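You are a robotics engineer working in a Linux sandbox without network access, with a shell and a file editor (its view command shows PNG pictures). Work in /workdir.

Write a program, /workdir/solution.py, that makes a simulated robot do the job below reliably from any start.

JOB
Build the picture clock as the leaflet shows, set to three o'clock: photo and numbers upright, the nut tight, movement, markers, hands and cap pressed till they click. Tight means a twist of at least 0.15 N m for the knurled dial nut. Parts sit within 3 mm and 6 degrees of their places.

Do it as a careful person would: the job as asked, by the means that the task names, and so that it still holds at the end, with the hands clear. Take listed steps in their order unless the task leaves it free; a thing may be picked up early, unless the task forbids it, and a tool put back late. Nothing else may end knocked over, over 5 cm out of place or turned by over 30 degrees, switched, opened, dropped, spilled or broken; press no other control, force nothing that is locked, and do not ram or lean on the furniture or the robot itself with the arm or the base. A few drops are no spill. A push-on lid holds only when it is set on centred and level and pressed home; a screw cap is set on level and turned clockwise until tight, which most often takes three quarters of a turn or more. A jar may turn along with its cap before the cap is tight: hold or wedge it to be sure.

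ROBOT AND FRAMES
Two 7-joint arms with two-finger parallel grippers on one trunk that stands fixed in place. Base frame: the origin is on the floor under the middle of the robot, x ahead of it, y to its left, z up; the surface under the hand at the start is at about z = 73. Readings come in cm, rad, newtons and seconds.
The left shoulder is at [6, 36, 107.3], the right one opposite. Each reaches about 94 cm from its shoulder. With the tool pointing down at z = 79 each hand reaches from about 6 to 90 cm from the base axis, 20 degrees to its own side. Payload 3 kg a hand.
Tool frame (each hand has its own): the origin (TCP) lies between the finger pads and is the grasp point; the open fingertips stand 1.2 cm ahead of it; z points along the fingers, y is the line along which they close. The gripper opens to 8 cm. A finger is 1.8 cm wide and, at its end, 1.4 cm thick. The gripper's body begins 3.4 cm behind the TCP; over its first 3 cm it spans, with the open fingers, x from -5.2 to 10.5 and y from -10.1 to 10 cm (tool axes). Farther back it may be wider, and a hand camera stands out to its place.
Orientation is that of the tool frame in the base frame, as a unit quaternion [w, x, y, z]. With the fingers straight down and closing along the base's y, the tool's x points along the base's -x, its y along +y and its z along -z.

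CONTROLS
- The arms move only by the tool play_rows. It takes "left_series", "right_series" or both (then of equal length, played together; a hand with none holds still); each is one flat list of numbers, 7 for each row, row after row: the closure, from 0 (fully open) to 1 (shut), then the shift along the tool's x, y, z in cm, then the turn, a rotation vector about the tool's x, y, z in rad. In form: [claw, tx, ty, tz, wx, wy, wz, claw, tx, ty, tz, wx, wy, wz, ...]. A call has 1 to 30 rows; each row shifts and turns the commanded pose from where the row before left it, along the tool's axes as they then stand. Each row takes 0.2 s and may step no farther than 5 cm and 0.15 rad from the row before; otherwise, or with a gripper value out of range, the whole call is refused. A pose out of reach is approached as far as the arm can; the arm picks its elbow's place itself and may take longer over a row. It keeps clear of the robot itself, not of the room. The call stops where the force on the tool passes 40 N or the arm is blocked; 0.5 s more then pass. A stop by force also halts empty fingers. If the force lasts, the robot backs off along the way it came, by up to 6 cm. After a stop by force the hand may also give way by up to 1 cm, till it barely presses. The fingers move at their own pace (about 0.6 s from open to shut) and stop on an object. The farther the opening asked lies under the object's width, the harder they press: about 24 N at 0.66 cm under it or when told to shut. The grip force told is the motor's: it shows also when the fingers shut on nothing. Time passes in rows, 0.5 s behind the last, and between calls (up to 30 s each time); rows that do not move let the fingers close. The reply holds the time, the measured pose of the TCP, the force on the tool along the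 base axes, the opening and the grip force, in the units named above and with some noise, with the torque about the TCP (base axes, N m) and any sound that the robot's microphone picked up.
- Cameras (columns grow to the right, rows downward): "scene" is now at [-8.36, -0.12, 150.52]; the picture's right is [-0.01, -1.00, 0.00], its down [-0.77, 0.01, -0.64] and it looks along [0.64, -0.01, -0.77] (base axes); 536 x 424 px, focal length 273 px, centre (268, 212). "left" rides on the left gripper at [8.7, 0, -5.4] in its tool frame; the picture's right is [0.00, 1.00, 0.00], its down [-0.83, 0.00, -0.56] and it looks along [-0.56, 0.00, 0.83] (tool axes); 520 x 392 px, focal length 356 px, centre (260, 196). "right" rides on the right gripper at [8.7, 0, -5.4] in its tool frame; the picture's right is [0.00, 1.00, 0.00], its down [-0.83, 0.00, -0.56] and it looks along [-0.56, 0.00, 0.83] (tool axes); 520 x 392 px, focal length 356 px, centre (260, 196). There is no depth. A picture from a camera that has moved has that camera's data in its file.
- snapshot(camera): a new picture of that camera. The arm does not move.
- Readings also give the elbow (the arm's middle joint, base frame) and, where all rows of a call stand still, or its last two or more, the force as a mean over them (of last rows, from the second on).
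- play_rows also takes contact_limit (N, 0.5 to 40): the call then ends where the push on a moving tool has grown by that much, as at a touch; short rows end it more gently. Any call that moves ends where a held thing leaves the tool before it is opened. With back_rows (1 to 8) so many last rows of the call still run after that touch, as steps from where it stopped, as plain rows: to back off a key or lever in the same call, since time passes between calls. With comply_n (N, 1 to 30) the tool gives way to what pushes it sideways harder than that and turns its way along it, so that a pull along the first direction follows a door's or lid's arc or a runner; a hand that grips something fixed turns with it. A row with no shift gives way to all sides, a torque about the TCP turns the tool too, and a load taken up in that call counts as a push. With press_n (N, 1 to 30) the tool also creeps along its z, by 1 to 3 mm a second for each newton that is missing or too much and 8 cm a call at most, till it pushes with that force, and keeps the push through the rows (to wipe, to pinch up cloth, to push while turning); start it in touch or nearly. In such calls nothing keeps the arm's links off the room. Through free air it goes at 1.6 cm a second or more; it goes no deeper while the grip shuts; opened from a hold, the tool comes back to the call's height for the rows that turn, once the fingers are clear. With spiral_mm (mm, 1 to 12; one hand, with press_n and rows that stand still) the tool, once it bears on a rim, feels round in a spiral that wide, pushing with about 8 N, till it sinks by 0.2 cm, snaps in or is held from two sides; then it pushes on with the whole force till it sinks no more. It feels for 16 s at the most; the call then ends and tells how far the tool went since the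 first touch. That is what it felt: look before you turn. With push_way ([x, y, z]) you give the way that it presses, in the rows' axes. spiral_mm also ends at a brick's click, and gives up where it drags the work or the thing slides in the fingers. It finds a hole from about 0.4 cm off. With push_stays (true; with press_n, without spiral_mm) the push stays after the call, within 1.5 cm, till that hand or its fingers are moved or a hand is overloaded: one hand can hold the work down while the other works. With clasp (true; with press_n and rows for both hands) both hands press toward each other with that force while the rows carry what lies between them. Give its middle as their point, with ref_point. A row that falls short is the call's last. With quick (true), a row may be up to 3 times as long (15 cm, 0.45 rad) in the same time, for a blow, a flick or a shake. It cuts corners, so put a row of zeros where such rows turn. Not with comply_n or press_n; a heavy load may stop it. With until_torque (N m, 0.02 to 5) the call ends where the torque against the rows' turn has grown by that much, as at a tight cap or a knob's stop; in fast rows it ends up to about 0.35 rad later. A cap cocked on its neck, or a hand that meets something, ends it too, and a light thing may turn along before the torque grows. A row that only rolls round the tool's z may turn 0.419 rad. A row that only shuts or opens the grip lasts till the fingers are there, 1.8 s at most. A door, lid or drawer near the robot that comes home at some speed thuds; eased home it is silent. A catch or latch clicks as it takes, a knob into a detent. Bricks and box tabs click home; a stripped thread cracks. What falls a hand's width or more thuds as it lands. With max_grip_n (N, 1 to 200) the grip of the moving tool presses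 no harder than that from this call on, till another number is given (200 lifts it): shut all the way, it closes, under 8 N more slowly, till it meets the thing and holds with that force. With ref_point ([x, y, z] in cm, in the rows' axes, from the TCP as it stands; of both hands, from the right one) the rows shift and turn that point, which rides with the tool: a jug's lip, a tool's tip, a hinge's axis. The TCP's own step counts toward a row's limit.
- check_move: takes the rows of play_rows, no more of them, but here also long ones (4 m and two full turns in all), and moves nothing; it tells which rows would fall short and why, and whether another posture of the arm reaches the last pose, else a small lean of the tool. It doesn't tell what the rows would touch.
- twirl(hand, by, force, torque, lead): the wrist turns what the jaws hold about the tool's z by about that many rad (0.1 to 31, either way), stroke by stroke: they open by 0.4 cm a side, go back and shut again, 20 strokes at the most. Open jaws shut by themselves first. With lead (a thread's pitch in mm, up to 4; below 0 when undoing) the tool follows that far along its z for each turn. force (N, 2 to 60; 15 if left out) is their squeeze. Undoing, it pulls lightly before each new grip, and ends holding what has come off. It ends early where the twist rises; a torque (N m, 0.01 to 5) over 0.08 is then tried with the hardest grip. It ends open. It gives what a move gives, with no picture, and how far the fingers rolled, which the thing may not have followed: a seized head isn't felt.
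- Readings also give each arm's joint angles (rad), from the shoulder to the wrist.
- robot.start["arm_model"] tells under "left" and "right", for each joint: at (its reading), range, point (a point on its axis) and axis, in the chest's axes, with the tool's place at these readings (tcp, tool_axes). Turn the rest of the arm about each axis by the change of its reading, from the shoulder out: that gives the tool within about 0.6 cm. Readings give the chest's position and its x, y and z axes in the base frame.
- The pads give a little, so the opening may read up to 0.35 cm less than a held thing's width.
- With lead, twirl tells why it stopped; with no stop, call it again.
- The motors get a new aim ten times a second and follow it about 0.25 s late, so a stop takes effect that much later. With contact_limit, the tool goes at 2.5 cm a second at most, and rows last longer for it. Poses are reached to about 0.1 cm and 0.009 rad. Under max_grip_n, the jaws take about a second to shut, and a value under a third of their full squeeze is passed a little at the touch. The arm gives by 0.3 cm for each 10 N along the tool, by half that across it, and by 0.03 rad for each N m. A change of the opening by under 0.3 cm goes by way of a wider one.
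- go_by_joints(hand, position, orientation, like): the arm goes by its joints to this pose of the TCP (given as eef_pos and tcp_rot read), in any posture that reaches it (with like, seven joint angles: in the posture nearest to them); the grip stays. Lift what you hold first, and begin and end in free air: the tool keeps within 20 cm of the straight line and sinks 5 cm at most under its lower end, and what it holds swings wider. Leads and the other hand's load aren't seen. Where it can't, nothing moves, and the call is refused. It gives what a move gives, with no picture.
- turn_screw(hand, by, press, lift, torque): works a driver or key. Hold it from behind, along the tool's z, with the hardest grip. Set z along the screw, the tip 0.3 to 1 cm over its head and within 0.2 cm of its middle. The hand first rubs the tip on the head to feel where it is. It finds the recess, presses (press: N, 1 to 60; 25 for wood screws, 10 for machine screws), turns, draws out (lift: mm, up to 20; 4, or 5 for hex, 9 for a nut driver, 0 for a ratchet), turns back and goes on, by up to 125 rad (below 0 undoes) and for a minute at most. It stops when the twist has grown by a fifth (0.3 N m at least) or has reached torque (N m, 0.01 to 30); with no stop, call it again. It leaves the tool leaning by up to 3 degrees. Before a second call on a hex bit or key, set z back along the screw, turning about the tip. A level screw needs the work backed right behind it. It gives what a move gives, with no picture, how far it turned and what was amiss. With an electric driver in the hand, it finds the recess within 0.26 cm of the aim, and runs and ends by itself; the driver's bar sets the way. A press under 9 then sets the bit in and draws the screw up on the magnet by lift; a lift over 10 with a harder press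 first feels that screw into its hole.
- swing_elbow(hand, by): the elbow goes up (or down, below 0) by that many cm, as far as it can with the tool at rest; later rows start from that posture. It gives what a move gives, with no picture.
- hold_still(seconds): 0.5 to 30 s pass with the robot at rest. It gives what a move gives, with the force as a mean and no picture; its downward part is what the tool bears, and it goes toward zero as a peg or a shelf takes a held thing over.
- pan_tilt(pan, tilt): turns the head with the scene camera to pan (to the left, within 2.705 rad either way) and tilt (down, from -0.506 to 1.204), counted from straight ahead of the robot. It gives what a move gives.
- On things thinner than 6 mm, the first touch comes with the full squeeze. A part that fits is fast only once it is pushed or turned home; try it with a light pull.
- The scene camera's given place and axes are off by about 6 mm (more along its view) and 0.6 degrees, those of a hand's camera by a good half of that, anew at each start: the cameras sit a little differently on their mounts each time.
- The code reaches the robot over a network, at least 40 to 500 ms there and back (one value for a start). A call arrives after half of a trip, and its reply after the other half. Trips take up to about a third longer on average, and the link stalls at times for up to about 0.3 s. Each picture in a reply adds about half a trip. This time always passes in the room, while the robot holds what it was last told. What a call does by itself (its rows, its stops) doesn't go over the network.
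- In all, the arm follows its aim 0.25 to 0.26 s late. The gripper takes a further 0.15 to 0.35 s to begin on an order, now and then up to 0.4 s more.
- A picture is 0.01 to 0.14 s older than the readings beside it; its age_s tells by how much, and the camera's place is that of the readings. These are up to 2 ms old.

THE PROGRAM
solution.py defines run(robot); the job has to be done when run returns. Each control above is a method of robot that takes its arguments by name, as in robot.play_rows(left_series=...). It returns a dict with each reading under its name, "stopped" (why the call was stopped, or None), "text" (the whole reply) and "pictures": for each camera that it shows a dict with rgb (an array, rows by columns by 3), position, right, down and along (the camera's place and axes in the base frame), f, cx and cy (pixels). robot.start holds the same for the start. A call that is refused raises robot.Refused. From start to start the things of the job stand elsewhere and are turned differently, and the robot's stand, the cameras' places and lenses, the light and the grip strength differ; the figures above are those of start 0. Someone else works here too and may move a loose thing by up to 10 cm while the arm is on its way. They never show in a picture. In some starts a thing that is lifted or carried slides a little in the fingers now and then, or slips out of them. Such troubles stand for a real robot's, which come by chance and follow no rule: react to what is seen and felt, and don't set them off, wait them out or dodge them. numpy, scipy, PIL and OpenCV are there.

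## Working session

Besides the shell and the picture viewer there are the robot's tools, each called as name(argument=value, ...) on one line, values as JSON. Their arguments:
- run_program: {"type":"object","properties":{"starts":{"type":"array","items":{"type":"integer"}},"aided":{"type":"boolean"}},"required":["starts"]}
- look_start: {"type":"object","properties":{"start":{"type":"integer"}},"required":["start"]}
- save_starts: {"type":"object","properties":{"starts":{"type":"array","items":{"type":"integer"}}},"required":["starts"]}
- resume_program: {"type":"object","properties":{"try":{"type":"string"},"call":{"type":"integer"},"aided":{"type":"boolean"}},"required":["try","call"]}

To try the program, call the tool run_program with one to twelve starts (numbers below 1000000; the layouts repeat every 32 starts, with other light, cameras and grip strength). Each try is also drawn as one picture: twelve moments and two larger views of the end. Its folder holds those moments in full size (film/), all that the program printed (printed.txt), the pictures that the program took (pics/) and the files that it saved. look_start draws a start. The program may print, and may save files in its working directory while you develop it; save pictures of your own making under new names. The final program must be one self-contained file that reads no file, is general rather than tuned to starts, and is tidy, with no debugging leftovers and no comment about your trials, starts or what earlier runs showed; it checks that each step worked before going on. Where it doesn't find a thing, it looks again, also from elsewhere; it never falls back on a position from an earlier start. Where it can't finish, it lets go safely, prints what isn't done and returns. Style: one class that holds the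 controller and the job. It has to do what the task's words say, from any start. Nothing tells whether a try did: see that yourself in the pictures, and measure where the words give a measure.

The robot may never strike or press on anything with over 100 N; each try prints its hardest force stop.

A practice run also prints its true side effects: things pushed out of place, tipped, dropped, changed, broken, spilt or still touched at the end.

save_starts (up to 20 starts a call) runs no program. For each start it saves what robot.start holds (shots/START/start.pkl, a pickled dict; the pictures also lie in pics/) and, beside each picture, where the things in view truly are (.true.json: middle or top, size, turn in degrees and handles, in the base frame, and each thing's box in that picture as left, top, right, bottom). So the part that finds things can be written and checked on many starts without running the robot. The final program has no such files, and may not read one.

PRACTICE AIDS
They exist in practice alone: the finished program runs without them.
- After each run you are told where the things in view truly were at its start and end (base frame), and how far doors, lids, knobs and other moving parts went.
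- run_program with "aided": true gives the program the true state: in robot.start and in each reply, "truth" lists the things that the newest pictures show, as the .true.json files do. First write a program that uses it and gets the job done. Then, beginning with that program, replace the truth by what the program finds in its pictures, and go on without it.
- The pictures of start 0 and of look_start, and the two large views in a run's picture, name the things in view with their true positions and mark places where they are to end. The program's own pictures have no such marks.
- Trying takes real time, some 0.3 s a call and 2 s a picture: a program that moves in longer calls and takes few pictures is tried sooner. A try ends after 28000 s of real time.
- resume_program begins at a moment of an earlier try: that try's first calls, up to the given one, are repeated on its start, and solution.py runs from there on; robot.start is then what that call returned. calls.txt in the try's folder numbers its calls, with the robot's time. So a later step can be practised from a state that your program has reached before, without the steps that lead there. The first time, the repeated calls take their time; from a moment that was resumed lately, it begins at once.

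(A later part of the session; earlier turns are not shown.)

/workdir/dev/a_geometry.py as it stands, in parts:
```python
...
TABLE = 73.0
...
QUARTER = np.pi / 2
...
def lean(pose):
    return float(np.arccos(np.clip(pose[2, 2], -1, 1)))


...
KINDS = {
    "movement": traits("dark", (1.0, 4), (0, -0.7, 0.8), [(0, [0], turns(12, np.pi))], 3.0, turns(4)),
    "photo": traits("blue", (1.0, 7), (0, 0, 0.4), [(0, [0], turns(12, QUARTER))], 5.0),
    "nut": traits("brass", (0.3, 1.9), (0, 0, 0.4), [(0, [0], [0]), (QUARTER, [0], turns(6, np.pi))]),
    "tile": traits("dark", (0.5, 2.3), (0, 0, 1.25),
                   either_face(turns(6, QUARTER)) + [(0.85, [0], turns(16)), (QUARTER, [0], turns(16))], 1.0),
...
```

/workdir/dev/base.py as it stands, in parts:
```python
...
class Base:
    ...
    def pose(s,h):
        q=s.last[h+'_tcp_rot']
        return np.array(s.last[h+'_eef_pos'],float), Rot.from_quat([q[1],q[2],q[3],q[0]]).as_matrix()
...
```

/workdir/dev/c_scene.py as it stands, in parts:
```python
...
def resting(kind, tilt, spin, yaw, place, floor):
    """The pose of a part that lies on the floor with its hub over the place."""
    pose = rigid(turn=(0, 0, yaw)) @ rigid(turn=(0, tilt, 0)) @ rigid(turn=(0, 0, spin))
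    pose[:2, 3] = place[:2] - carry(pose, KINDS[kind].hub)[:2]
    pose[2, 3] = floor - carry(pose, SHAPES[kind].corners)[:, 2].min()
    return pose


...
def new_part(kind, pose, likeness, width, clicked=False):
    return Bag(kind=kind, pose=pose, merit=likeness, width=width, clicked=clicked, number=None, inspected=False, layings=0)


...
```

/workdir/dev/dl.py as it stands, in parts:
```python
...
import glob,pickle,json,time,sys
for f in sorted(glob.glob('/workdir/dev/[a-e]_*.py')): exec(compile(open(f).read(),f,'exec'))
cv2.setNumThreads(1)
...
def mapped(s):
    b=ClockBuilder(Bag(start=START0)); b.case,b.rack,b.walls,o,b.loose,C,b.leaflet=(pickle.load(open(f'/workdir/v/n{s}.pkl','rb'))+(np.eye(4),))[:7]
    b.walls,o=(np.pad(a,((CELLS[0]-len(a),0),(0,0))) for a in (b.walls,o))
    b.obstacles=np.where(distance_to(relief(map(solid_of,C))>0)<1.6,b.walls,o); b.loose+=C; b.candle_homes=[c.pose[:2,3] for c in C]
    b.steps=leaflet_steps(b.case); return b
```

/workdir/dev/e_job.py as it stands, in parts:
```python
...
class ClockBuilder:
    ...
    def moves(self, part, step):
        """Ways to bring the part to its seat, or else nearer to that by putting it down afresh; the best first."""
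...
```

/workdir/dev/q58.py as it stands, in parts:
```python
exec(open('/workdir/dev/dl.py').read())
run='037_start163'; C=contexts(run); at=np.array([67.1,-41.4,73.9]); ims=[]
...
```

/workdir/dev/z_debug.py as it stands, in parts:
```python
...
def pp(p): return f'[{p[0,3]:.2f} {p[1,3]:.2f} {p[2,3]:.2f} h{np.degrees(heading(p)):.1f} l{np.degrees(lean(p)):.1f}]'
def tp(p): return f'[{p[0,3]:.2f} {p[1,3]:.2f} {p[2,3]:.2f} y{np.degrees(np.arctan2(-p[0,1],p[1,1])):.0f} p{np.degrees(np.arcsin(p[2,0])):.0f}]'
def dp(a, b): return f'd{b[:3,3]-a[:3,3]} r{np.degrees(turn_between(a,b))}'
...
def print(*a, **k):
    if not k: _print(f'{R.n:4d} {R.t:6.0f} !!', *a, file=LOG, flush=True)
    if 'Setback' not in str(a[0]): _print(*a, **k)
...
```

```bash
cd /workdir; sed -n 400,800p dev/e_job.py
```

```text
            way = [shifted(part.pose, (share * x, share * y, 0)) for share in (0.25, 0.5, 0.75, 1)]
            if not heights[relief([(SHAPES[part.kind], pose) for pose in way]) > 0].any():
                ends.append((way[-1], access(Bag(kind=part.kind, pose=way[-1]), heights, [])))
        return self.shifts(part, manner_of(8, drags=True), ends)

    def candle_shifts(self, candle, part):
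        """Moves that set a candle a little off its place, so that a hand can get at the part beside it."""
        home = min(self.candle_homes, key=lambda place: np.linalg.norm(place - candle.pose[:2, 3]))
        untouched = np.linalg.norm(home - candle.pose[:2, 3]) < 1
        heights, others, ends = self.heights(candle), self.heights(candle, part), []
        for place in ring(CANDLE_SHIFT, *home, count=12):
            end = shifted(candle.pose, np.r_[place - candle.pose[:2, 3], 0])
            if distance_to(heights > 0)[map_cells(place)] > 1.8:
                cost = access(part, np.maximum(others, relief([(SHAPES["candle"], end)])), self.failures)
                ends.append((end, min(cost, 30 if untouched else np.inf) - 0.2 * gap(end, part.pose)))
        return self.shifts(candle, manners(candle)[0], ends)

    def clearings(self, part, step):
        """For a part that no hand can get at: (neighbour, move) that would make room for one."""
        near = [other for other in self.loose if other is not part and gap(other.pose, part.pose) < 11]
        candles = [other for other in near if other.kind == "candle"]
        for other in near:
            if other.kind != "candle" and access(part, self.heights(part, other), self.failures) < np.inf:
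                yield from ((other, move) for move in self.moves(other, step))
        if candles and access(part, self.heights(part, *candles), self.failures) < np.inf:
            yield from sorted(((candle, move) for candle in candles for move in self.candle_shifts(candle, part)),
                              key=lambda option: option[1].cost)

    def options(self, step):
        """(part, move) that would bring the step on, if only by making room; the best first."""
        blocking, parts = self.in_the_way(step), self.candidates(step)
        for part in blocking[:1] or parts:
            yield from ((part, move) for move in self.moves(part, step))
        for part in blocking or [part for part in parts if not doubtful(part)]:
            yield from self.clearings(part, step)
            yield from ((part, move) for move in self.drags(part))

    def choose(self, step):
        """The best option that the arm can carry out. Looks again, nearby and then all over, while there is none."""
        tried = None
        while True:
            while self.leads:
                known = list(self.loose)
                self.search(self.leads.pop(0), step.kind)
                if any(part.kind == step.kind and not any(part is old for old in known) for part in self.loose):
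                    self.leads = []
            stock = [(id(part), part.kind, part.number) for part in self.loose]
            for part, move in self.options(step) if stock != tried else ():
                grasp, end = part.pose @ move.hold, move.end @ move.hold
                if self.within_reach(move.hand, [raised(grasp, 7), grasp, raised(grasp, 7), raised(end, 6), end]):
                    return part, move
            tried = stock
            alike = [part for part in self.loose if part.kind == LOOK_ALIKES.get(step.kind) and not part.inspected]
            if alike:
                self.make_sure(max(alike, key=lambda part: part.merit))
            elif self.blind_spots:
                self.leads, self.blind_spots = self.blind_spots, []
            elif step.surveys < 2:
                step.surveys, tried = step.surveys + 1, None
                self.survey()
            else:
                raise LookupError("its part is not to be found within reach")

    # -------- handling a part

    def recognise(self, part, views):
        """Puts the part's kind, way of lying and number right by close views. It counts as inspected if only the number is new."""
        blockers = self.solids(part)
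        spot = spot_at(hub_of(part), KINDS[part.kind].paint, part.width, relief(self.boards()), self.sockets())
        other = identify(views, self.kinds_left(), spot, blockers) if part.kind not in ("movement", "photo") else None
        same = not other or (other.kind == part.kind and other.pose[:3, 2] @ part.pose[:3, 2] > 0.96
                             and abs(other.pose[2, 3] - part.pose[2, 3]) < 0.3)
        if not same:
            margin = 0.01 + 0.05 * part.inspected + 0.1 * np.linalg.norm(hub_of(other) - hub_of(part))
            same = other.merit < merit(views, part.kind, part.pose, blockers) + margin
        if not same:
            part.kind, part.pose, part.merit, part.number = other.kind, other.pose, other.merit, None
        read_face(views, part, blockers)
        part.inspected = same

    def make_sure(self, part):
        """Looks at the part from two sides and at a slant, which tells it from its look-alikes."""
        views = []
        for _ in range(2):
            views += self.look_at(hub_of(part), views, 18, (0.15, 0.05, 0.3, 0.45))
        if views:
            self.recognise(part, views)
        part.inspected = True

    def inspect(self, part, move):
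        """Comes down over the part and looks at it twice. True if it is what it seemed and lies as it did."""
        before, number, views, blockers = part.pose, part.number, [], self.solids(part)
        self.travel(raised(part.pose @ move.hold, 7), move.opening)
        for height in (7, 2.6):
            reached = not views or self.creep(raised(part.pose @ move.hold, height), 5, 0.5)
            views.append(self.look())
            part.pose = track(views, part, blockers)
            part.merit = merit(views[-1:], part.kind, part.pose, blockers)
            if part.merit < 0.28 or not reached:
                self.forget(part)
                self.leads.append(hub_of(part))
                raise RuntimeError("the part is not where it was")
        self.recognise(part, views)
        return part.inspected and part.number == number and np.linalg.norm(turn_between(before, part.pose)) < 0.3

    def pick(self, part, move):
        """Pinches the part and lifts it. False if it turns out to be fast in the case."""
        goal, how = part.pose @ move.hold, HANDLING[part.kind]
        self.settle(raised(goal, 2.6))
        untouched = self.creep(raised(goal, 0.2), 4, 0.3)
        if self.tool()[2, 3] - goal[2, 3] < (0.8 if untouched else 0.25):
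            self.settle(goal)
            self.grip(0)
        self.forget(part)
        if not (0.5 < self.width() < move.opening - 0.15 if move.rough else -0.4 < self.width() - how.width < 0.25):
            self.leads.append(hub_of(part))
            if self.width() > 0.3:
                self.grip(move.opening)
            raise RuntimeError("the fingers did not get the part")
        pose = inverse(self.tool()) @ part.pose
        self.held = Bag(part=part, pose=shifted(pose, (0, -carry(pose, np.mean(how.band) * UP)[1], 0)), sure=not move.rough, tries=0)
        pull, part.clicked = 25 if part.clicked else 2.5, False
        if relief(self.boards()[:1])[map_cells(hub_of(part))] > 0 and not self.creep(raised(self.tool(), 1.0), pull, 0.1):
            self.release()
            return False
        self.rise(2.5)
        return True

    def drag(self, part, move):
        """Sets one finger on the part and draws it along the table."""
        goal, way = part.pose @ move.hold, (move.end - part.pose)[:3, 3]
        self.settle(raised(goal, 1.0))
        self.forget(part)
        self.leads.append(hub_of(part) + way / 2)
        if not self.creep(raised(goal, -0.4), 2, 0.15):
            tool = self.tool()
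            self.play([tool] * 4 + path(self.hand, tool, shifted(tool, way), 0.4), press_n=4, push_way=(-tool[2, :3]).tolist())
        self.rise(4)

    def holding_at(self, pose):
        """The tool pose that puts the held part at this pose."""
        return pose @ inverse(self.held.pose)

    def release(self):
        width, self.held = self.width(), None
        self.grip(width + 0.9)

    def lay(self, end):
        """Puts the held part down on the table in that pose."""
        part = self.held.part
        over = 1.8 + self.slack() + (0 if self.held.sure else SHAPES[part.kind].extent)
        self.travel(self.holding_at(raised(end, over)))
        sure = self.held.sure and self.check_hold(self.look())
        goal = self.holding_at(end)
        if effort(self.hand, raised(goal, 0.3), self.width(), self.room())[0] == np.inf:
            goal = shifted(self.tool(), (0, 0, goal[2, 3] - self.tool()[2, 3]))
        if sure:
            self.settle(raised(goal, 1.0))
        if not self.creep(raised(goal, -0.4), 2, 0.15):
            self.move([raised(self.tool(), max(0, GIVE * (self.reading[f"{self.hand}_contact_force"][2] - 1)))])
        part.pose, part.layings = self.tool() @ self.held.pose, part.layings + 1
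        self.release()
        self.rise(5)
        if sure and lean(part.pose) < 0.25:
            part.pose = resting(part.kind, 0, 0, heading(part.pose), hub_of(part), TABLE)
            self.loose.append(part)
        else:
            self.leads.append(hub_of(part))

    def press(self, kind):
        """Pushes straight down, feeling round for the hole. The nut sinks too little for that to be felt, and is rubbed round once."""
        tool = self.tool()
        push = dict(press_n=HANDLING[kind].force, push_way=(-tool[2, :3]).tolist())
        if kind == "nut":
            self.play([tool] * 3 + [shifted(tool, (x, y, 0)) for x, y in ring(0.2, count=16)] + [tool], **push)
        else:
            self.play([tool] * 4, spiral_mm=2.5, **push)

    def push_home(self, step):
        """Lowers the held part into its seat, ledge by ledge. True once it has clicked or, if it has no catch, is down."""
        def above_seat():
            return (self.tool() @ self.held.pose)[2, 3] - (self.case @ step.seat)[2, 3]

        def home():
            return self.clicks > clicks or above_seat() < {"nut": 0.75, "photo": 0.3}.get(step.kind, -np.inf)

        clicks, force = self.clicks, HANDLING[step.kind].force
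        for _ in range(4):
            self.creep(raised(self.tool(), -above_seat() - 0.4), 3)
            if not home() and above_seat() < 0.35:
                self.creep(raised(self.tool(), -0.3 - GIVE * force), force, 0.08)
            before = above_seat()
            if not home():
                self.press(step.kind)
            if home() or not 0.3 < above_seat() < before - 0.25:
                break
        return home()

    def insert(self, step, end):
        """Takes the held part to its seat and presses it home."""
        entry, seat, near = HANDLING[step.kind].entry, inverse(self.case) @ end, False
        self.travel(self.holding_at(raised(end, entry + 4)))
        for _ in range(4):
            view = self.look()
            if not self.check_hold(view):
                raise RuntimeError("the part has turned over in the fingers")
            in_view = self.check_case(view, self.built())
            goal = self.holding_at(self.case @ seat)
            if effort(self.hand, raised(goal, 0.3), self.width() + 0.8, self.room(), True)[0] == np.inf:
                raise RuntimeError("the hand can't reach the seat with the part as it is held")
            if not in_view:
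                self.travel(raised(goal, entry + 4))
            self.settle(raised(goal, entry + 0.7))
            if near and in_view:
                if self.push_home(step):
                    return self.release()
                self.rise(goal[2, 3] + entry + 0.9 - self.tool()[2, 3])
            near = True
        raise RuntimeError("the part would not go into its seat")

    def straddle_nut(self, step):
        """Looks where the case is now and sets the open fingers round the nut. Returns the tool's pose there."""
        self.rise(TABLE + 8.5 - self.tool()[2, 3])
        self.check_case(self.look(), self.built())
        axis, yaws, room = (self.case @ step.seat)[:3, 3] + 1.45 * UP, turns(24), self.room()
        costs = effort(self.hand, [tool_pose(axis + 0.7 * UP, yaw) for yaw in yaws], 3.8, room)
        tool = tool_pose(axis, yaws[np.argmin(sum(np.roll(np.minimum(costs, 50), k) for k in range(-5, 6)))])
        self.travel(raised(tool, 2), 3.8)
        self.settle(raised(tool, 2))
        if not self.creep(tool, 5, 0.4):
            raise RuntimeError("the fingers did not get round the nut")
        self.settle(tool)
        return tool

    def tighten(self, step):
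        """Turns the nut down its thread till it stands up to the twist that counts as tight."""
        for _ in range(5):
            self.straddle_nut(step)
            self.note(self.robot.twirl(hand=self.hand, by=20, force=25, torque=NUT_TORQUE + 0.05, lead=0.2))
            self.grip(3.8)
            tool = self.straddle_nut(step)
            self.grip(0)
            if abs(self.width() - HANDLING["nut"].width) > 0.5:
                self.grip(3.8)
                self.unfit(step)
                raise RuntimeError("the nut is not on its thread")
            self.play([tool @ yawed((0, 0, 0), turn) for turn in np.arange(0, 0.6, 0.04)], until_torque=NUT_TORQUE)
            tight = "torque" in (self.reading["stopped"] or "")
            self.grip(3.8)
            if tight:
                return
        raise RuntimeError("the nut would not tighten")

    def unfit(self, step):
        """Notes that the step's part is not in its seat after all, and has to be looked for there."""
        self.fitted.remove(step)
        self.leads.append((self.case @ step.seat)[:3, 3])

    def seated_pose(self, step, views):
        """The pose in which the views show the step's part in its seat; None if it is not there, or is raised."""
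        seat, model = self.case @ step.seat, SHAPES[step.kind]
        blockers = self.boards()[:1] + [(SHAPES[other.kind], self.case @ other.seat) for other in self.fitted if other is not step]
        spread = (0.03, 0.03, 0.3, 0.01, 0.01, 0.2 * (step.kind not in ROUND))
        fits = [refine(views, model, seat @ yawed((0, 0, 0), spin), spread, (0.25, 0.15, 0.1, 0.05), blockers, seat)
                for spin in (turns(72) if step.kind in BLADES else [0])]
        score, pose = max(((agreement(views, model, fit, blockers), fit) for fit in fits), key=lambda one: one[0])
        log('  verify', step.name, dp(seat, pose), round(score, 2), true_near(carry(seat, model.middle)))  #DBG
        return pose if score > (0.5 if step.kind in BLADES else 0.25) and abs(pose[2, 3] - seat[2, 3]) < 0.3 else None

    def sits_right(self, step, pose):
        return pose is not None and abs(turn_between(self.case @ step.seat, pose)[2]) < (0.06 if step.kind in BLADES else 0.1)

    def verify(self, step):
        """Looks whether the part has stayed in its seat, if need be from two more sides."""
        self.rise(6)
        views = [self.look()]
        if self.check_case(views[0], self.built()) and self.sits_right(step, self.seated_pose(step, views)):
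            return
        for _ in range(2):
            views += self.look_at((self.case @ step.seat)[:3, 3], views, 20)
        pose = self.seated_pose(step, views[1:])
        if self.sits_right(step, pose):
            return
        self.unfit(step)
        if pose is not None and step.kind in BLADES:
            seat, self.leads = self.case @ step.seat, []
            self.loose.append(new_part(step.kind, seat @ yawed((0, 0, 0), turn_between(seat, pose)[2]), 1.0, 0.9, clicked=True))
        raise RuntimeError("the part does not sit right")

    # -------- the job

    def bring(self, step):
        """One go at the step's part: it ends seated, or better placed or better known for the next go."""
        part, move = self.choose(step)
        self.failures.append(part.pose @ move.hold)
        wanted = self.inspect(part, move)
        if wanted and move.drags:
            return self.drag(part, move)
        if wanted and not self.pick(part, move):
            if part.kind == step.kind and gap(part.pose, self.case @ step.seat) < 0.5:
                return self.fitted.append(step)
            raise RuntimeError("the part is fast in the case")
        self.failures.pop()
        if not wanted:
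            self.rise(4)
        elif move.final:
            self.insert(step, move.end)
            self.fitted.append(step)
        else:
            self.lay(move.end)

    def attempt(self, step):
        """Carries the step on from where it stands."""
        if not self.mapped:
            self.survey()
        if step in self.fitted:
            self.look_at((self.case @ step.seat)[:3, 3], distance=20)
        else:
            self.bring(step)
        if step in self.fitted:
            if step.kind == "nut":
                self.tighten(step)
            self.verify(step)
            step.done = True

    def free_hand(self):
        """Lifts the hand clear and puts down what it holds."""
        self.rise(max(1.0, TABLE + 11 - self.tool()[2, 3]))
        if self.held:
            self.untwist()
            part, hold, heights = self.held.part, inverse(self.held.pose), self.heights()
            part.pose, spots = self.tool() @ self.held.pose, open_spots(heights, self.held.tries + 3)[-3:]
            self.held.tries += 1
            options = [(hold, end, cost) for end, cost in layings(part, hold, spots, heading(part.pose), not self.held.sure)]
            moves = cheapest_moves(self.hand, options, self.width() + 0.8, widened(heights))
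            self.lay(moves[0].end if moves else shifted(part.pose, np.r_[spots[0][0], TABLE + 2] - hub_of(part)))

    def persist(self, action, done, setbacks):
        """Repeats the action till done() holds, freeing the hand after each of at most so many setbacks."""
        trouble = False
        for _ in range(3 * setbacks):
            try:
                if trouble or self.held:
                    self.free_hand()
                    trouble = False
                action()
            except (RuntimeError, self.robot.Refused) as error:
                trouble, setbacks = True, setbacks - 1
                print("Setback:", error)
            if done():
                return
            if setbacks < 0:
                break
        raise LookupError("it failed too often")

    def review(self):
        """Looks over the finished clock from three sides and tells whether all that shows is still in its seat."""
        views = []
        self.persist(lambda: views.extend(self.look_at(self.case[:3, 3] + 4 * UP, views, 24)), lambda: len(views) > 2, 3)
        self.case_at(follow_case(views, [(self.case, 0.25)], self.built()))
        amiss = [step.name for step in self.steps[3:] if not self.sits_right(step, self.seated_pose(step, views))]
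        print(f"Not seen in its seat at the end: {', '.join(amiss)}." if amiss else "The clock is built and set to three o'clock.")

    def build(self):
        try:
            self.persist(self.survey, lambda: self.mapped, 2)
            for step in self.steps:
                self.persist(lambda: self.attempt(step), lambda: step.done, 12)
            self.review()
        except LookupError as error:
            left = [step.name for step in self.steps if not step.done] or ["the last look" if self.steps else "the whole clock"]
            print(f"Gave up on {left[0]}: {error}. Not done: {', '.join(left)}.")
        if self.obstacles is not None:
            self.withdraw()

    def withdraw(self):
        """Leaves both hands empty and clear of the clock."""
        try:
            self.persist(lambda: self.use(None), lambda: self.hand is None, 3)
        except LookupError:
            print("The hands could not be parked.")
            if self.held:
                self.held = None
                self.creep(raised(self.tool(), TABLE + 1.4 - self.tool()[2, 3]), 3)
                self.release()
                self.play(sweep(self.hand, self.tool(), [raised(self.tool(), 8)]))


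def run(robot):
    ClockBuilder(robot).build()
```

```bash
cd /workdir; cat > dev/q60.py <<'E'
import sys
src=open('/workdir/dev/dl.py').read()
if sys.argv[1]=='old': src=src.replace("/workdir/dev/[a-e]_*.py","/workdir/dev_bak25/[a-e]_*.py")
exec(src)
def tp(p): return f'[{p[0,3]:.2f} {p[1,3]:.2f} {p[2,3]:.2f} y{np.degrees(np.arctan2(-p[0,1],p[1,1])):.0f} p{np.degrees(np.arcsin(p[2,0])):.0f}]'
for s in (44,47,52):
    b=mapped(s); done=set()
    for k,step in enumerate(b.steps):
        b.fitted=b.steps[:k]
        if step.kind in done: continue
        done.add(step.kind)
        ps=[p for p in b.loose if p.kind==step.kind]
        for p in ps[:2]:
            p.layings=0; p.clicked=False
            if p.kind in('tile','photo'): p.number=step.number
            t=time.time(); m=next(b.moves(p,step),None)
            print(s,p.kind,round(np.degrees(lean(p.pose))),m and (m.hand,m.final,round(m.cost,1),m.lenient,round(m.opening,1),tp(p.pose@m.hold)))
E
(timeout 500 python dev/q60.py old > v/old.txt 2>&1 &) ; timeout 500 python dev/q60.py new > v/new.txt 2>&1; sleep 5; wc -l v/old.txt v/new.txt; diff v/old.txt v/new.txt; tail -3 v/new.txt
```

```text
  32 v/old.txt
  32 v/new.txt
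  64 total
2c2
< 44 photo 0 ('right', True, np.float64(0.4), False, 4.6, '[57.16 -35.27 74.77 y98 p-0]')
---
> 44 photo 0 ('right', True, np.float64(0.4), False, 4.6, '[57.16 -35.27 74.77 y68 p-0]')
6,7c6,7
< 44 stud 0 ('left', False, np.float64(7.0), True, 2.0, '[71.14 22.74 75.56 y-84 p46]')
< 44 stud 0 ('left', False, np.float64(2.1), False, 2.8, '[78.33 7.18 75.28 y-1 p-0]')
---
> 44 stud 0 ('left', False, np.float64(7.4), True, 2.0, '[71.09 22.93 75.56 y-91 p46]')
> 44 stud 0 ('left', False, np.float64(2.2), False, 2.8, '[78.33 7.18 75.28 y-1 p-0]')
11,12c11,12
< 47 movement 0 ('right', True, np.float64(0.0), False, 2.4, '[74.35 -59.79 76.20 y93 p-0]')
< 47 photo 0 ('right', True, np.float64(0.4), False, 4.6, '[66.59 -43.82 74.77 y-30 p-0]')
---
> 47 movement 0 ('right', True, np.float64(0.0), False, 2.4, '[74.35 -59.79 76.20 y3 p-0]')
> 47 photo 0 ('right', True, np.float64(0.4), False, 4.6, '[66.59 -43.82 74.77 y30 p-0]')
14,17c14,17
< 47 tile 0 ('right', True, np.float64(2.2), False, 3.8, '[77.71 -3.54 75.56 y167 p29]')
< 47 tile 0 ('left', False, np.float64(7.1), True, 4.0, '[76.23 12.64 75.43 y-136 p11]')
< 47 stud 0 ('right', True, np.float64(3.0), False, 2.8, '[81.40 0.89 75.56 y-0 p-29]')
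< 47 stud 0 ('left', False, np.float64(4.9), False, 2.8, '[86.66 5.75 75.56 y-31 p-29]')
---
> 47 tile 0 ('right', True, np.float64(2.3), False, 3.8, '[77.71 -3.54 75.56 y167 p29]')
> 47 tile 0 ('left', False, np.float64(6.7), True, 4.0, '[76.37 12.78 75.28 y-136 p-0]')
> 47 stud 0 ('right', True, np.float64(3.3), False, 2.8, '[81.40 0.89 75.56 y-0 p-29]')
> 47 stud 0 ('left', False, np.float64(5.2), False, 2.8, '[86.66 5.75 75.56 y-31 p-29]')
22c22
< 47 cap 0 ('right', True, np.float64(0.0), False, 2.8, '[54.70 -51.94 74.38 y78 p-0]')
---
> 47 cap 0 ('right', True, np.float64(0.0), False, 2.8, '[54.70 -51.94 74.38 y18 p-0]')
28,29c28,29
< 52 stud 0 ('left', True, np.float64(3.0), False, 2.8, '[84.32 10.13 75.52 y-15 p-20]')
< 52 stud 0 ('right', True, np.float64(0.1), False, 2.8, '[48.22 -0.35 75.28 y44 p-0]')
---
> 52 stud 0 ('left', True, np.float64(3.2), False, 2.8, '[84.51 10.08 75.52 y-15 p-20]')
> 52 stud 0 ('right', True, np.float64(0.2), False, 2.8, '[48.22 -0.35 75.28 y119 p-0]')
52 hour 0 ('right', True, np.float64(0.9), False, 3.0, '[69.00 -39.11 74.40 y165 p-0]')
52 minute 0 ('right', True, np.float64(0.6), False, 3.0, '[77.75 -33.35 74.40 y41 p-0]')
52 cap 0 ('right', True, np.float64(0.0), False, 2.8, '[70.66 -58.19 74.38 y14 p-0]')
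```

```bash
cd /workdir; cat > dev/q61.py <<'E'
exec(open('/workdir/dev/dl.py').read())
def tp(p): return f'[{p[0,3]:.2f} {p[1,3]:.2f} {p[2,3]:.2f} y{np.degrees(np.arctan2(-p[0,1],p[1,1])):.0f} p{np.degrees(np.arcsin(p[2,0])):.0f} r{np.degrees(np.arcsin(p[2,1])):.0f}]'
b=mapped(44); b.loose=[]
idx={'movement':0,'photo':1,'nut':2,'tile':3,'stud':7,'hour':15,'minute':16,'cap':17}
cases=[(k,t,s) for k in idx for t,spins,_ in KINDS[k].rests[1:] for s in spins]
cases+=[('movement',.35,0),('movement',.6,QUARTER),('movement',QUARTER,0),('movement',QUARTER,QUARTER),('photo',.15,0),('photo',.35,.7),('hour',.35,0),('minute',.35,QUARTER),('nut',.35,0),('cap',.35,0)]
for kind,tilt,spin in cases[int(sys.argv[1])::2]:
  step=b.steps[idx[kind]]; b.fitted=b.steps[:idx[kind]]
  for yaw in (0.3,2.2,4.0):
    p=new_part(kind,resting(kind,tilt,spin,yaw,np.array([62.,-42.]),TABLE),.8,1); p.number=None if kind=='tile' else step.number; b.loose=[p]; t=time.time()
    m=next(b.moves(p,step),None)
    print(kind,f't{tilt:.2f} s{spin:.2f} y{yaw}',m and (m.hand,'final' if m.final else 'ROUGH' if m.rough else 'lay',float(round(m.cost,1)),m.lenient,tp(p.pose@m.hold),'->',round(np.degrees(lean(m.end))),tp(m.end@m.hold)),f'{time.time()-t:.1f}',flush=True)
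E
(timeout 550 python dev/q61.py 0 > v/o0.txt 2>&1 &) ; timeout 550 python dev/q61.py 1 > v/o1.txt 2>&1; sleep 8; sort v/o0.txt v/o1.txt
```

```text
cap t0.35 s0.00 y0.3 ('right', 'lay', 2.5, False, '[62.16 -41.95 74.53 y17 p14 r-0]', '->', 0, '[44.08 -0.08 74.41 y137 p-6 r0]') 2.5
cap t0.35 s0.00 y2.2 ('right', 'lay', 2.6, False, '[61.90 -41.87 74.53 y126 p14 r-0]', '->', 0, '[44.01 -0.11 74.41 y96 p-6 r-0]') 1.7
cap t0.35 s0.00 y4.0 ('right', 'lay', 2.5, False, '[61.89 -42.13 74.53 y49 p-14 r-0]', '->', 0, '[43.96 0.11 74.41 y109 p6 r-0]') 1.3
cap t1.57 s0.00 y0.3 ('right', 'lay', 5.2, False, '[62.29 -41.91 74.64 y17 p32 r-0]', '->', 32, '[44.09 -0.29 74.60 y107 p-26 r0]') 1.5
cap t1.57 s0.00 y2.2 ('right', 'lay', 5.2, False, '[61.82 -41.76 74.64 y126 p32 r-0]', '->', 32, '[44.18 -0.24 74.60 y126 p-26 r-0]') 2.1
cap t1.57 s0.00 y4.0 ('right', 'lay', 5.0, False, '[61.80 -42.23 74.61 y49 p-23 r0]', '->', 32, '[44.05 0.26 74.62 y79 p36 r-0]') 1.9
cap t3.14 s0.00 y0.3 ('right', 'lay', 8.0, False, '[61.66 -42.21 74.64 y32 p-32 r-0]', '->', 100, '[43.75 0.39 74.59 y122 p48 r0]') 15.9
cap t3.14 s0.00 y2.2 ('right', 'lay', 8.0, False, '[61.68 -42.24 74.64 y36 p-32 r0]', '->', 100, '[44.19 0.42 74.59 y66 p48 r0]') 13.6
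cap t3.14 s0.00 y4.0 ('right', 'lay', 8.0, False, '[62.03 -42.40 74.64 y94 p-32 r-0]', '->', 100, '[44.20 0.42 74.59 y64 p48 r0]') 16.5
hour t0.35 s0.00 y0.3 ('right', 'lay', 2.4, False, '[62.33 -41.90 75.76 y-177 p-19 r5]', '->', 0, '[44.00 0.00 74.40 y62 p-0 r-0]') 3.7
hour t0.35 s0.00 y2.2 ('right', 'lay', 1.5, False, '[61.80 -41.72 75.76 y-54 p-20 r0]', '->', 0, '[44.00 -0.00 74.40 y96 p-0 r0]') 3.9
hour t0.35 s0.00 y4.0 ('right', 'lay', 1.2, False, '[61.78 -42.26 75.76 y49 p-20 r0]', '->', 0, '[44.00 0.00 74.40 y79 p-0 r-0]') 4.9
hour t1.57 s-1.45 y0.3 ('right', 'lay', 14.4, False, '[62.98 -41.82 74.89 y17 p10 r7]', '->', 54, '[44.56 7.05 75.35 y21 p-26 r6]') 2.8
hour t1.57 s-1.45 y2.2 ('right', 'lay', 14.0, False, '[61.51 -41.13 74.89 y-54 p-10 r-7]', '->', 32, '[43.84 -0.06 75.18 y162 p49 r-4]') 2.1
hour t1.57 s-1.45 y4.0 ('right', 'lay', 13.8, False, '[61.26 -42.67 74.89 y49 p-10 r-7]', '->', 32, '[43.86 6.90 75.18 y175 p49 r-4]') 3.1
hour t1.57 s1.45 y0.3 ('right', 'lay', 14.3, False, '[62.91 -41.59 74.89 y17 p10 r-7]', '->', 54, '[43.51 0.29 75.35 y133 p-26 r-6]') 2.4
hour t1.57 s1.45 y2.2 ('right', 'lay', 13.9, False, '[61.32 -41.27 74.89 y-54 p-10 r7]', '->', 32, '[44.13 -0.11 75.18 y0 p49 r4]') 2.2
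hour t1.57 s1.45 y4.0 ('right', 'lay', 13.7, False, '[61.44 -42.83 74.89 y49 p-10 r7]', '->', 32, '[44.15 -0.07 75.18 y13 p49 r4]') 2.3
hour t3.14 s0.00 y0.3 ('right', 'lay', 7.7, False, '[62.38 -41.88 74.63 y17 p46 r-0]', '->', 90, '[44.25 -0.79 77.60 y107 p-44 r0]') 5.8
hour t3.14 s0.00 y2.2 ('right', 'lay', 7.8, False, '[61.88 -41.84 74.65 y126 p41 r-0]', '->', 100, '[44.08 -0.79 77.51 y96 p-38 r0]') 6.7
hour t3.14 s0.00 y4.0 ('right', 'lay', 8.3, False, '[61.83 -42.36 74.63 y-116 p46 r0]', '->', 90, '[44.47 -0.69 77.48 y124 p-44 r0]') 4.5
minute t0.35 s1.57 y0.3 ('right', 'lay', 1.6, False, '[62.33 -41.90 74.62 y17 p20 r-0]', '->', 0, '[44.00 0.00 74.40 y167 p-0 r-0]') 3.4
minute t0.35 s1.57 y2.2 ('right', 'lay', 1.6, False, '[61.80 -41.72 74.62 y126 p20 r-0]', '->', 0, '[44.00 0.00 74.40 y156 p-0 r-0]') 3.8
minute t0.35 s1.57 y4.0 ('right', 'lay', 3.1, False, '[61.78 -42.26 74.62 y49 p-20 r0]', '->', 0, '[44.00 0.00 74.40 y19 p-0 r0]') 3.9
minute t1.57 s-0.13 y0.3 ('right', 'lay', 14.9, False, '[62.91 -41.58 74.89 y17 p10 r-7]', '->', 54, '[44.49 0.29 75.35 y13 p-26 r-6]') 2.3
minute t1.57 s-0.13 y2.2 ('right', 'lay', 14.2, False, '[61.31 -41.28 74.89 y-54 p-10 r7]', '->', 32, '[44.12 0.13 75.17 y90 p49 r4]') 2.2
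minute t1.57 s-0.13 y4.0 ('right', 'lay', 14.0, False, '[61.45 -42.83 74.89 y49 p-10 r7]', '->', 32, '[44.08 0.15 75.17 y103 p49 r4]') 2.3
minute t1.57 s3.27 y0.3 ('right', 'lay', 14.5, False, '[62.98 -41.83 74.89 y17 p10 r7]', '->', 54, '[44.25 0.51 75.35 y81 p-26 r6]') 2.2
minute t1.57 s3.27 y2.2 ('right', 'lay', 14.6, False, '[61.52 -41.12 74.89 y-54 p-10 r-7]', '->', 32, '[43.84 -0.07 75.17 y162 p49 r-4]') 3.3
minute t1.57 s3.27 y4.0 ('right', 'lay', 14.3, False, '[61.45 -42.84 74.89 y49 p-10 r8]', '->', 32, '[43.91 0.15 75.17 y163 p49 r4]') 3.3
minute t3.14 s0.00 y0.3 ('right', 'lay', 8.0, False, '[62.11 -42.17 74.65 y-58 p41 r0]', '->', 90, '[44.03 -0.84 79.21 y92 p-49 r-0]') 5.1
minute t3.14 s0.00 y2.2 ('right', 'lay', 7.8, False, '[62.16 -41.88 74.65 y36 p41 r0]', '->', 90, '[44.09 -0.84 79.40 y96 p-49 r-0]') 3.0
minute t3.14 s0.00 y4.0 ('right', 'lay', 7.9, False, '[61.89 -41.83 74.65 y124 p41 r-0]', '->', 90, '[44.06 -0.84 79.21 y94 p-49 r0]') 4.5
movement t0.35 s0.00 y0.3 ('right', 'lay', 1.6, False, '[62.58 -41.09 76.86 y17 p20 r-0]', '->', 0, '[44.00 -0.00 76.20 y17 p-0 r0]') 4.3
movement t0.35 s0.00 y2.2 ('right', 'lay', 1.5, False, '[60.95 -41.75 76.86 y-54 p-20 r0]', '->', 0, '[44.00 0.00 76.20 y96 p-0 r0]') 5.1
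movement t0.35 s0.00 y4.0 ('right', 'lay', 1.2, False, '[61.99 -43.08 76.86 y49 p-20 r0]', '->', 0, '[44.00 -0.00 76.20 y79 p-0 r-0]') 5.7
movement t0.60 s1.57 y0.3 ('right', 'lay', 1.3, False, '[62.74 -41.77 77.67 y17 p34 r-0]', '->', 0, '[44.00 0.00 76.20 y167 p-0 r0]') 4.7
movement t0.60 s1.57 y2.2 ('right', 'lay', 1.3, False, '[61.54 -41.37 77.67 y126 p34 r-0]', '->', 0, '[44.00 0.00 76.20 y156 p-0 r0]') 4.3
movement t0.60 s1.57 y4.0 ('right', 'lay', 1.3, False, '[61.49 -42.59 77.67 y49 p-34 r0]', '->', 0, '[44.00 -0.00 76.20 y19 p-0 r0]') 4.8
movement t1.57 s0.00 y0.3 ('right', 'lay', 4.0, False, '[64.37 -40.53 75.90 y17 p50 r-0]', '->', 0, '[44.29 -0.27 76.50 y137 p-40 r-0]') 4.1
movement t1.57 s0.00 y2.2 ('right', 'lay', 3.8, False, '[59.85 -40.23 75.90 y126 p50 r-0]', '->', 0, '[44.24 -0.32 76.50 y126 p-40 r-0]') 3.6
movement t1.57 s0.00 y4.0 ('right', 'lay', 3.7, False, '[60.80 -44.46 76.30 y49 p-38 r0]', '->', 0, '[44.15 0.79 76.45 y79 p52 r-0]') 2.8
movement t1.57 s1.57 y0.3 ('right', 'lay', 3.7, False, '[64.58 -41.20 77.00 y17 p50 r-0]', '->', 0, '[44.29 -0.27 76.50 y137 p-40 r-0]') 3.1
movement t1.57 s1.57 y2.2 ('right', 'lay', 3.5, False, '[60.41 -39.82 77.00 y126 p50 r-0]', '->', 0, '[44.24 -0.32 76.50 y126 p-40 r-0]') 3.9
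movement t1.57 s1.57 y4.0 ('right', 'lay', 3.5, False, '[60.25 -44.03 77.40 y49 p-44 r0]', '->', 0, '[44.76 0.26 76.48 y19 p46 r-0]') 4.1
nut t0.35 s0.00 y0.3 ('right', 'lay', 3.8, False, '[62.18 -41.94 74.53 y17 p14 r-0]', '->', 0, '[44.02 -0.07 74.41 y107 p-6 r0]') 1.5
nut t0.35 s0.00 y2.2 ('right', 'lay', 3.9, False, '[61.89 -41.84 74.53 y126 p14 r-0]', '->', 0, '[44.01 -0.07 74.41 y96 p-6 r-0]') 1.6
nut t0.35 s0.00 y4.0 ('right', 'lay', 3.8, False, '[61.87 -42.15 74.53 y49 p-14 r-0]', '->', 0, '[43.98 0.07 74.41 y109 p6 r-0]') 1.8
nut t1.57 s0.00 y0.3 ('right', 'lay', 5.2, False, '[62.36 -41.89 74.63 y17 p46 r-0]', '->', 32, '[43.97 0.11 74.49 y107 p-13 r0]') 1.8
nut t1.57 s0.00 y2.2 ('right', 'lay', 5.2, False, '[61.78 -41.69 74.63 y126 p46 r-0]', '->', 32, '[43.99 0.11 74.49 y96 p-13 r-0]') 2.2
nut t1.57 s0.00 y4.0 ('right', 'lay', 5.3, False, '[61.88 -42.14 74.63 y49 p-28 r0]', '->', 32, '[43.99 -0.01 74.61 y49 p31 r-0]') 2.0
photo t0.15 s0.00 y0.3 ('right', 'final', 1.1, False, '[62.20 -41.94 75.59 y32 p8 r2]', '->', 0, '[67.05 -15.73 77.07 y-75 p-0 r-0]') 2.5
photo t0.15 s0.00 y2.2 ('right', 'final', 0.6, False, '[61.88 -41.83 75.59 y-54 p-9 r0]', '->', 0, '[67.05 -15.73 77.07 y90 p-0 r-0]') 2.4
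photo t0.15 s0.00 y4.0 ('right', 'final', 0.4, False, '[61.87 -42.15 75.59 y49 p-9 r0]', '->', 0, '[67.05 -15.73 77.07 y90 p-0 r-0]') 2.7
photo t0.35 s0.70 y0.3 ('right', 'lay', 2.0, False, '[62.45 -41.86 77.37 y13 p20 r-2]', '->', 0, '[44.00 -0.00 74.77 y162 p-0 r0]') 4.6
photo t0.35 s0.70 y2.2 ('right', 'lay', 2.0, False, '[61.72 -41.62 77.37 y121 p20 r-2]', '->', 0, '[44.00 -0.00 74.77 y151 p-0 r0]') 4.2
photo t0.35 s0.70 y4.0 ('right', 'lay', 1.7, False, '[61.69 -42.36 77.37 y45 p-20 r2]', '->', 0, '[44.00 -0.00 74.77 y44 p-0 r-0]') 3.7
stud t1.10 s0.00 y0.3 ('right', 'lay', 1.7, False, '[62.53 -41.84 74.64 y17 p32 r0]', '->', 0, '[44.12 -0.39 75.08 y107 p-31 r-0]') 1.7
stud t1.10 s0.00 y2.2 ('right', 'lay', 1.8, False, '[61.67 -41.55 74.65 y126 p37 r0]', '->', 0, '[44.24 -0.33 75.08 y126 p-26 r0]') 3.4
stud t1.10 s0.00 y4.0 ('right', 'lay', 1.6, False, '[61.90 -42.12 74.57 y49 p-18 r-0]', '->', 0, '[43.48 0.10 74.69 y169 p45 r-0]') 2.7
stud t1.57 s0.00 y0.3 ('right', 'lay', 4.8, False, '[62.33 -41.90 74.61 y17 p50 r-0]', '->', 9, '[44.17 -0.56 74.75 y107 p-31 r-0]') 1.7
stud t1.57 s0.00 y2.2 ('right', 'lay', 4.3, False, '[61.79 -41.72 74.64 y-54 p-32 r-0]', '->', 9, '[43.63 0.50 74.76 y126 p49 r-0]') 2.1
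stud t1.57 s0.00 y4.0 ('right', 'lay', 4.1, False, '[61.77 -42.26 74.64 y49 p-32 r0]', '->', 9, '[44.59 0.20 74.76 y19 p49 r-0]') 1.8
stud t3.14 s0.00 y0.3 ('right', 'lay', 8.9, False, '[62.00 -42.00 74.64 y32 p-32 r-0]', '->', 100, '[44.02 -0.01 74.59 y152 p48 r0]') 16.8
stud t3.14 s0.00 y2.2 ('right', 'lay', 8.9, False, '[62.00 -42.00 74.64 y96 p-32 r-0]', '->', 100, '[44.02 -0.01 74.59 y156 p48 r0]') 17.0
stud t3.14 s0.00 y4.0 ('right', 'lay', 8.9, False, '[62.00 -42.00 74.64 y79 p-32 r-0]', '->', 100, '[43.98 -0.01 74.59 y19 p48 r-0]') 17.7
tile t0.85 s0.00 y0.3 ('right', 'lay', 1.9, False, '[62.19 -41.94 74.63 y17 p28 r-0]', '->', 0, '[43.86 -0.04 74.64 y17 p-21 r-0]') 0.7
tile t0.85 s0.00 y2.2 ('right', 'lay', 1.7, False, '[61.88 -41.84 74.61 y-54 p-23 r0]', '->', 0, '[43.99 0.13 74.63 y96 p26 r-0]') 1.5
tile t0.85 s0.00 y4.0 ('right', 'lay', 1.5, False, '[61.87 -42.15 74.61 y49 p-23 r-0]', '->', 0, '[44.02 0.12 74.63 y79 p26 r-0]') 1.1
tile t1.57 s0.00 y0.3 ('right', 'lay', 4.9, False, '[62.38 -41.88 74.61 y17 p50 r-0]', '->', 9, '[44.06 6.94 74.77 y137 p-31 r-0]') 1.4
tile t1.57 s0.00 y2.2 ('right', 'lay', 4.1, False, '[61.88 -41.84 74.64 y-54 p-32 r-0]', '->', 9, '[43.98 0.15 74.58 y96 p49 r-0]') 1.1
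tile t1.57 s0.00 y4.0 ('right', 'lay', 3.8, False, '[61.87 -42.15 74.64 y49 p-32 r0]', '->', 9, '[44.03 0.15 74.58 y79 p49 r-0]') 0.7
tile t3.14 s0.00 y0.3 ('right', 'lay', 8.3, False, '[62.00 -42.00 74.64 y107 p-32 r-0]', '->', 100, '[44.02 -0.01 74.59 y167 p48 r-0]') 2.4
tile t3.14 s0.00 y2.2 ('right', 'lay', 8.3, False, '[62.00 -42.00 74.64 y36 p-32 r0]', '->', 100, '[43.98 -0.00 74.59 y6 p48 r0]') 2.7
tile t3.14 s0.00 y4.0 ('right', 'lay', 8.4, False, '[62.00 -42.00 74.64 y-41 p-32 r0]', '->', 100, '[44.02 -0.00 74.59 y169 p48 r0]') 3.0
```

```bash
cd /workdir; cat dev/q39.py; cat dev/q57.py; ls runs | tail -32; df -h /workdir | tail -1; grep -n "SURVEY\|search\|Setback" runs/037_start163/log.txt | head -20
```

```text
exec(open('/workdir/dev/dl.py').read())
np.set_printoptions(legacy='1.25',precision=2)
for run in sys.argv[1:]:
    s=int(run.split('start')[1])
    if run.startswith('016'):
        V,T,cams,case,rack=boards(s); b=ClockBuilder(Bag(start=START0)); b.case,b.rack,b.cameras=case,rack,cams; b.steps=leaflet_steps(case)
    else:
        V,b=scanned(run); f=open(f'/workdir/runs/{run}/truth.pkl','rb'); T={}
        while True:
            try: n,ts=pickle.load(f)
            except EOFError: break
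            if n>44: break
            for t in ts: T[(t['name'],tuple(t['centre']))]=t
        T=list(T.values())
    b.leaflet=find_leaflet(V,b.boards()); b.walls=find_walls(V,b.boards(),b.leaflet); columns=find_columns(V,b.boards())
    C=list(find_candles(V,find_obstacles(columns,b.boards(),[],b.walls),b.boards())); b.loose=list(C)
    b.take_stock(V,relief(b.boards()[:1])==0); b.obstacles=find_obstacles(columns,b.boards(),b.loose,b.walls)
    b.loose=[p for p in b.loose if p.kind!='candle']; print('  hands',[(p.kind,round(p.merit,2)) for p in b.loose if p.kind in BLADES],'blind',np.round(blind_spots(V,b.screens(),b.walls)).tolist())
    for p in b.loose: p.views=0
    print(run,s%32,'candles',[(c.pose[:2,3],round(c.merit,2)) for c in C]); judge(b.loose,T); sys.stdout.flush()
    pickle.dump((b.case,b.rack,b.walls,b.obstacles,b.loose,C,b.leaflet),open(f'/workdir/v/n{s}.pkl','wb'))
exec(open('/workdir/dev/dl.py').read())
run=sys.argv[1]; V,b=scanned(run); at=np.array(list(map(float,sys.argv[2:5])))
print([t for t in truth_of(run) if np.linalg.norm(np.subtract(t['centre'],at))<1.5])
b.leaflet=find_leaflet(V,b.boards()); fl=relief(b.boards()); bl=b.screens()
blobs=find_blobs(V,fl,bl); r,c=map_cells(at); 
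depth=blurred(distance_to(~blobs['dark']),0.2); sub=depth[r-15:r+16,c-15:c+16]; cell=np.add(np.unravel_index(sub.argmax(),sub.shape),(r-15,c-15))
spot=spot_at(map_place(cell),'dark',float(sub.max()),fl,b.sockets()); print(spot)
W=best_views(V,np.r_[spot.place,spot.floor+1],bl,6)
G=sorted(guesses(W[:3],['tile','hour','minute'],spot),key=lambda g:-g[0])
for s,k,pose in G:
    q=polish(W,k,pose,bl); print(k,round(np.degrees(lean(q))),round(np.degrees(heading(q))),round(s,2),'merit',round(merit(W,k,q,bl),2),carry(q,KINDS[k].hub))
p=identify(V,['tile'],spot,bl)
ims=[show(v,[('tile',p.pose)],4,300,.7) for v in W]
ims.append(cv2.resize(heat(sub,0,1.5),(300,300),interpolation=0)); ims.append(cv2.resize(heat(fl[r-15:r+16,c-15:c+16],0,4),(300,300),interpolation=0))
sheet(ims,4)
for roam in (0.8,1.0,1.3):
    KINDS['tile'].roam=roam; t=time.time()
    G=sorted(guesses(W[:3],['tile'],spot),key=lambda g:-g[0]); print('roam',roam,time.time()-t); KINDS['tile'].roam=.5
    for s,k,pose in G:
        q=polish(W,k,pose,bl); print(k,round(np.degrees(lean(q))),round(np.degrees(heading(q))),round(s,2),'merit',round(merit(W,k,q,bl),2),carry(q,KINDS[k].hub))
029_start138
029_start141
029_start143
029_start145
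029_start46
030_start129
032_start144
032_start146
033_start144
033_start146
034_start144
035_start144
036_start144
036_start146
036_start148
036_start149
036_start151
036_start153
036_start154
036_start155
036_start161
036_start169
037_start162
037_start163
037_start164
037_start166
037_start167
037_start168
037_start171
037_start176
037_start178
037_start193
/dev/vda        252G  5.6G   76G   7% /
1:   0      0 SURVEY
304: 577   1077   search [42.98  0.57 74.1 ]
339: 652   1198 !! Setback: the part slipped out of the fingers
342: 653   1200   search [ 67.87 -32.5   80.86]
350: 672   1234 !! Setback: the part slipped out of the fingers
353: 673   1235   search [ 68.14 -28.42  81.83]
355: 679   1242   search [ 67.05 -44.6   76.89]
358: 691   1262   search [ 50.91 -58.5   73.42]
360: 697   1270   search [ 74.2 -67.2]
362: 705   1286   search [ 34.4 -61.8]
364: 713   1303   search [ 90.6 -67. ]
366: 723   1324   search [ 80.2 -18.4]
368: 729   1334 SURVEY
375: 781   1417   search [ 89.8 -64.2]
377: 787   1423   search [ 73.  -65.2]
379: 793   1433   search [ 33.6 -56.8]
381: 801   1451   search [ 80.  -17.4]
383: 809   1464 SURVEY
390: 861   1545   search [ 35.6 -59.8]
392: 869   1559   search [ 77.6 -66.4]
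```

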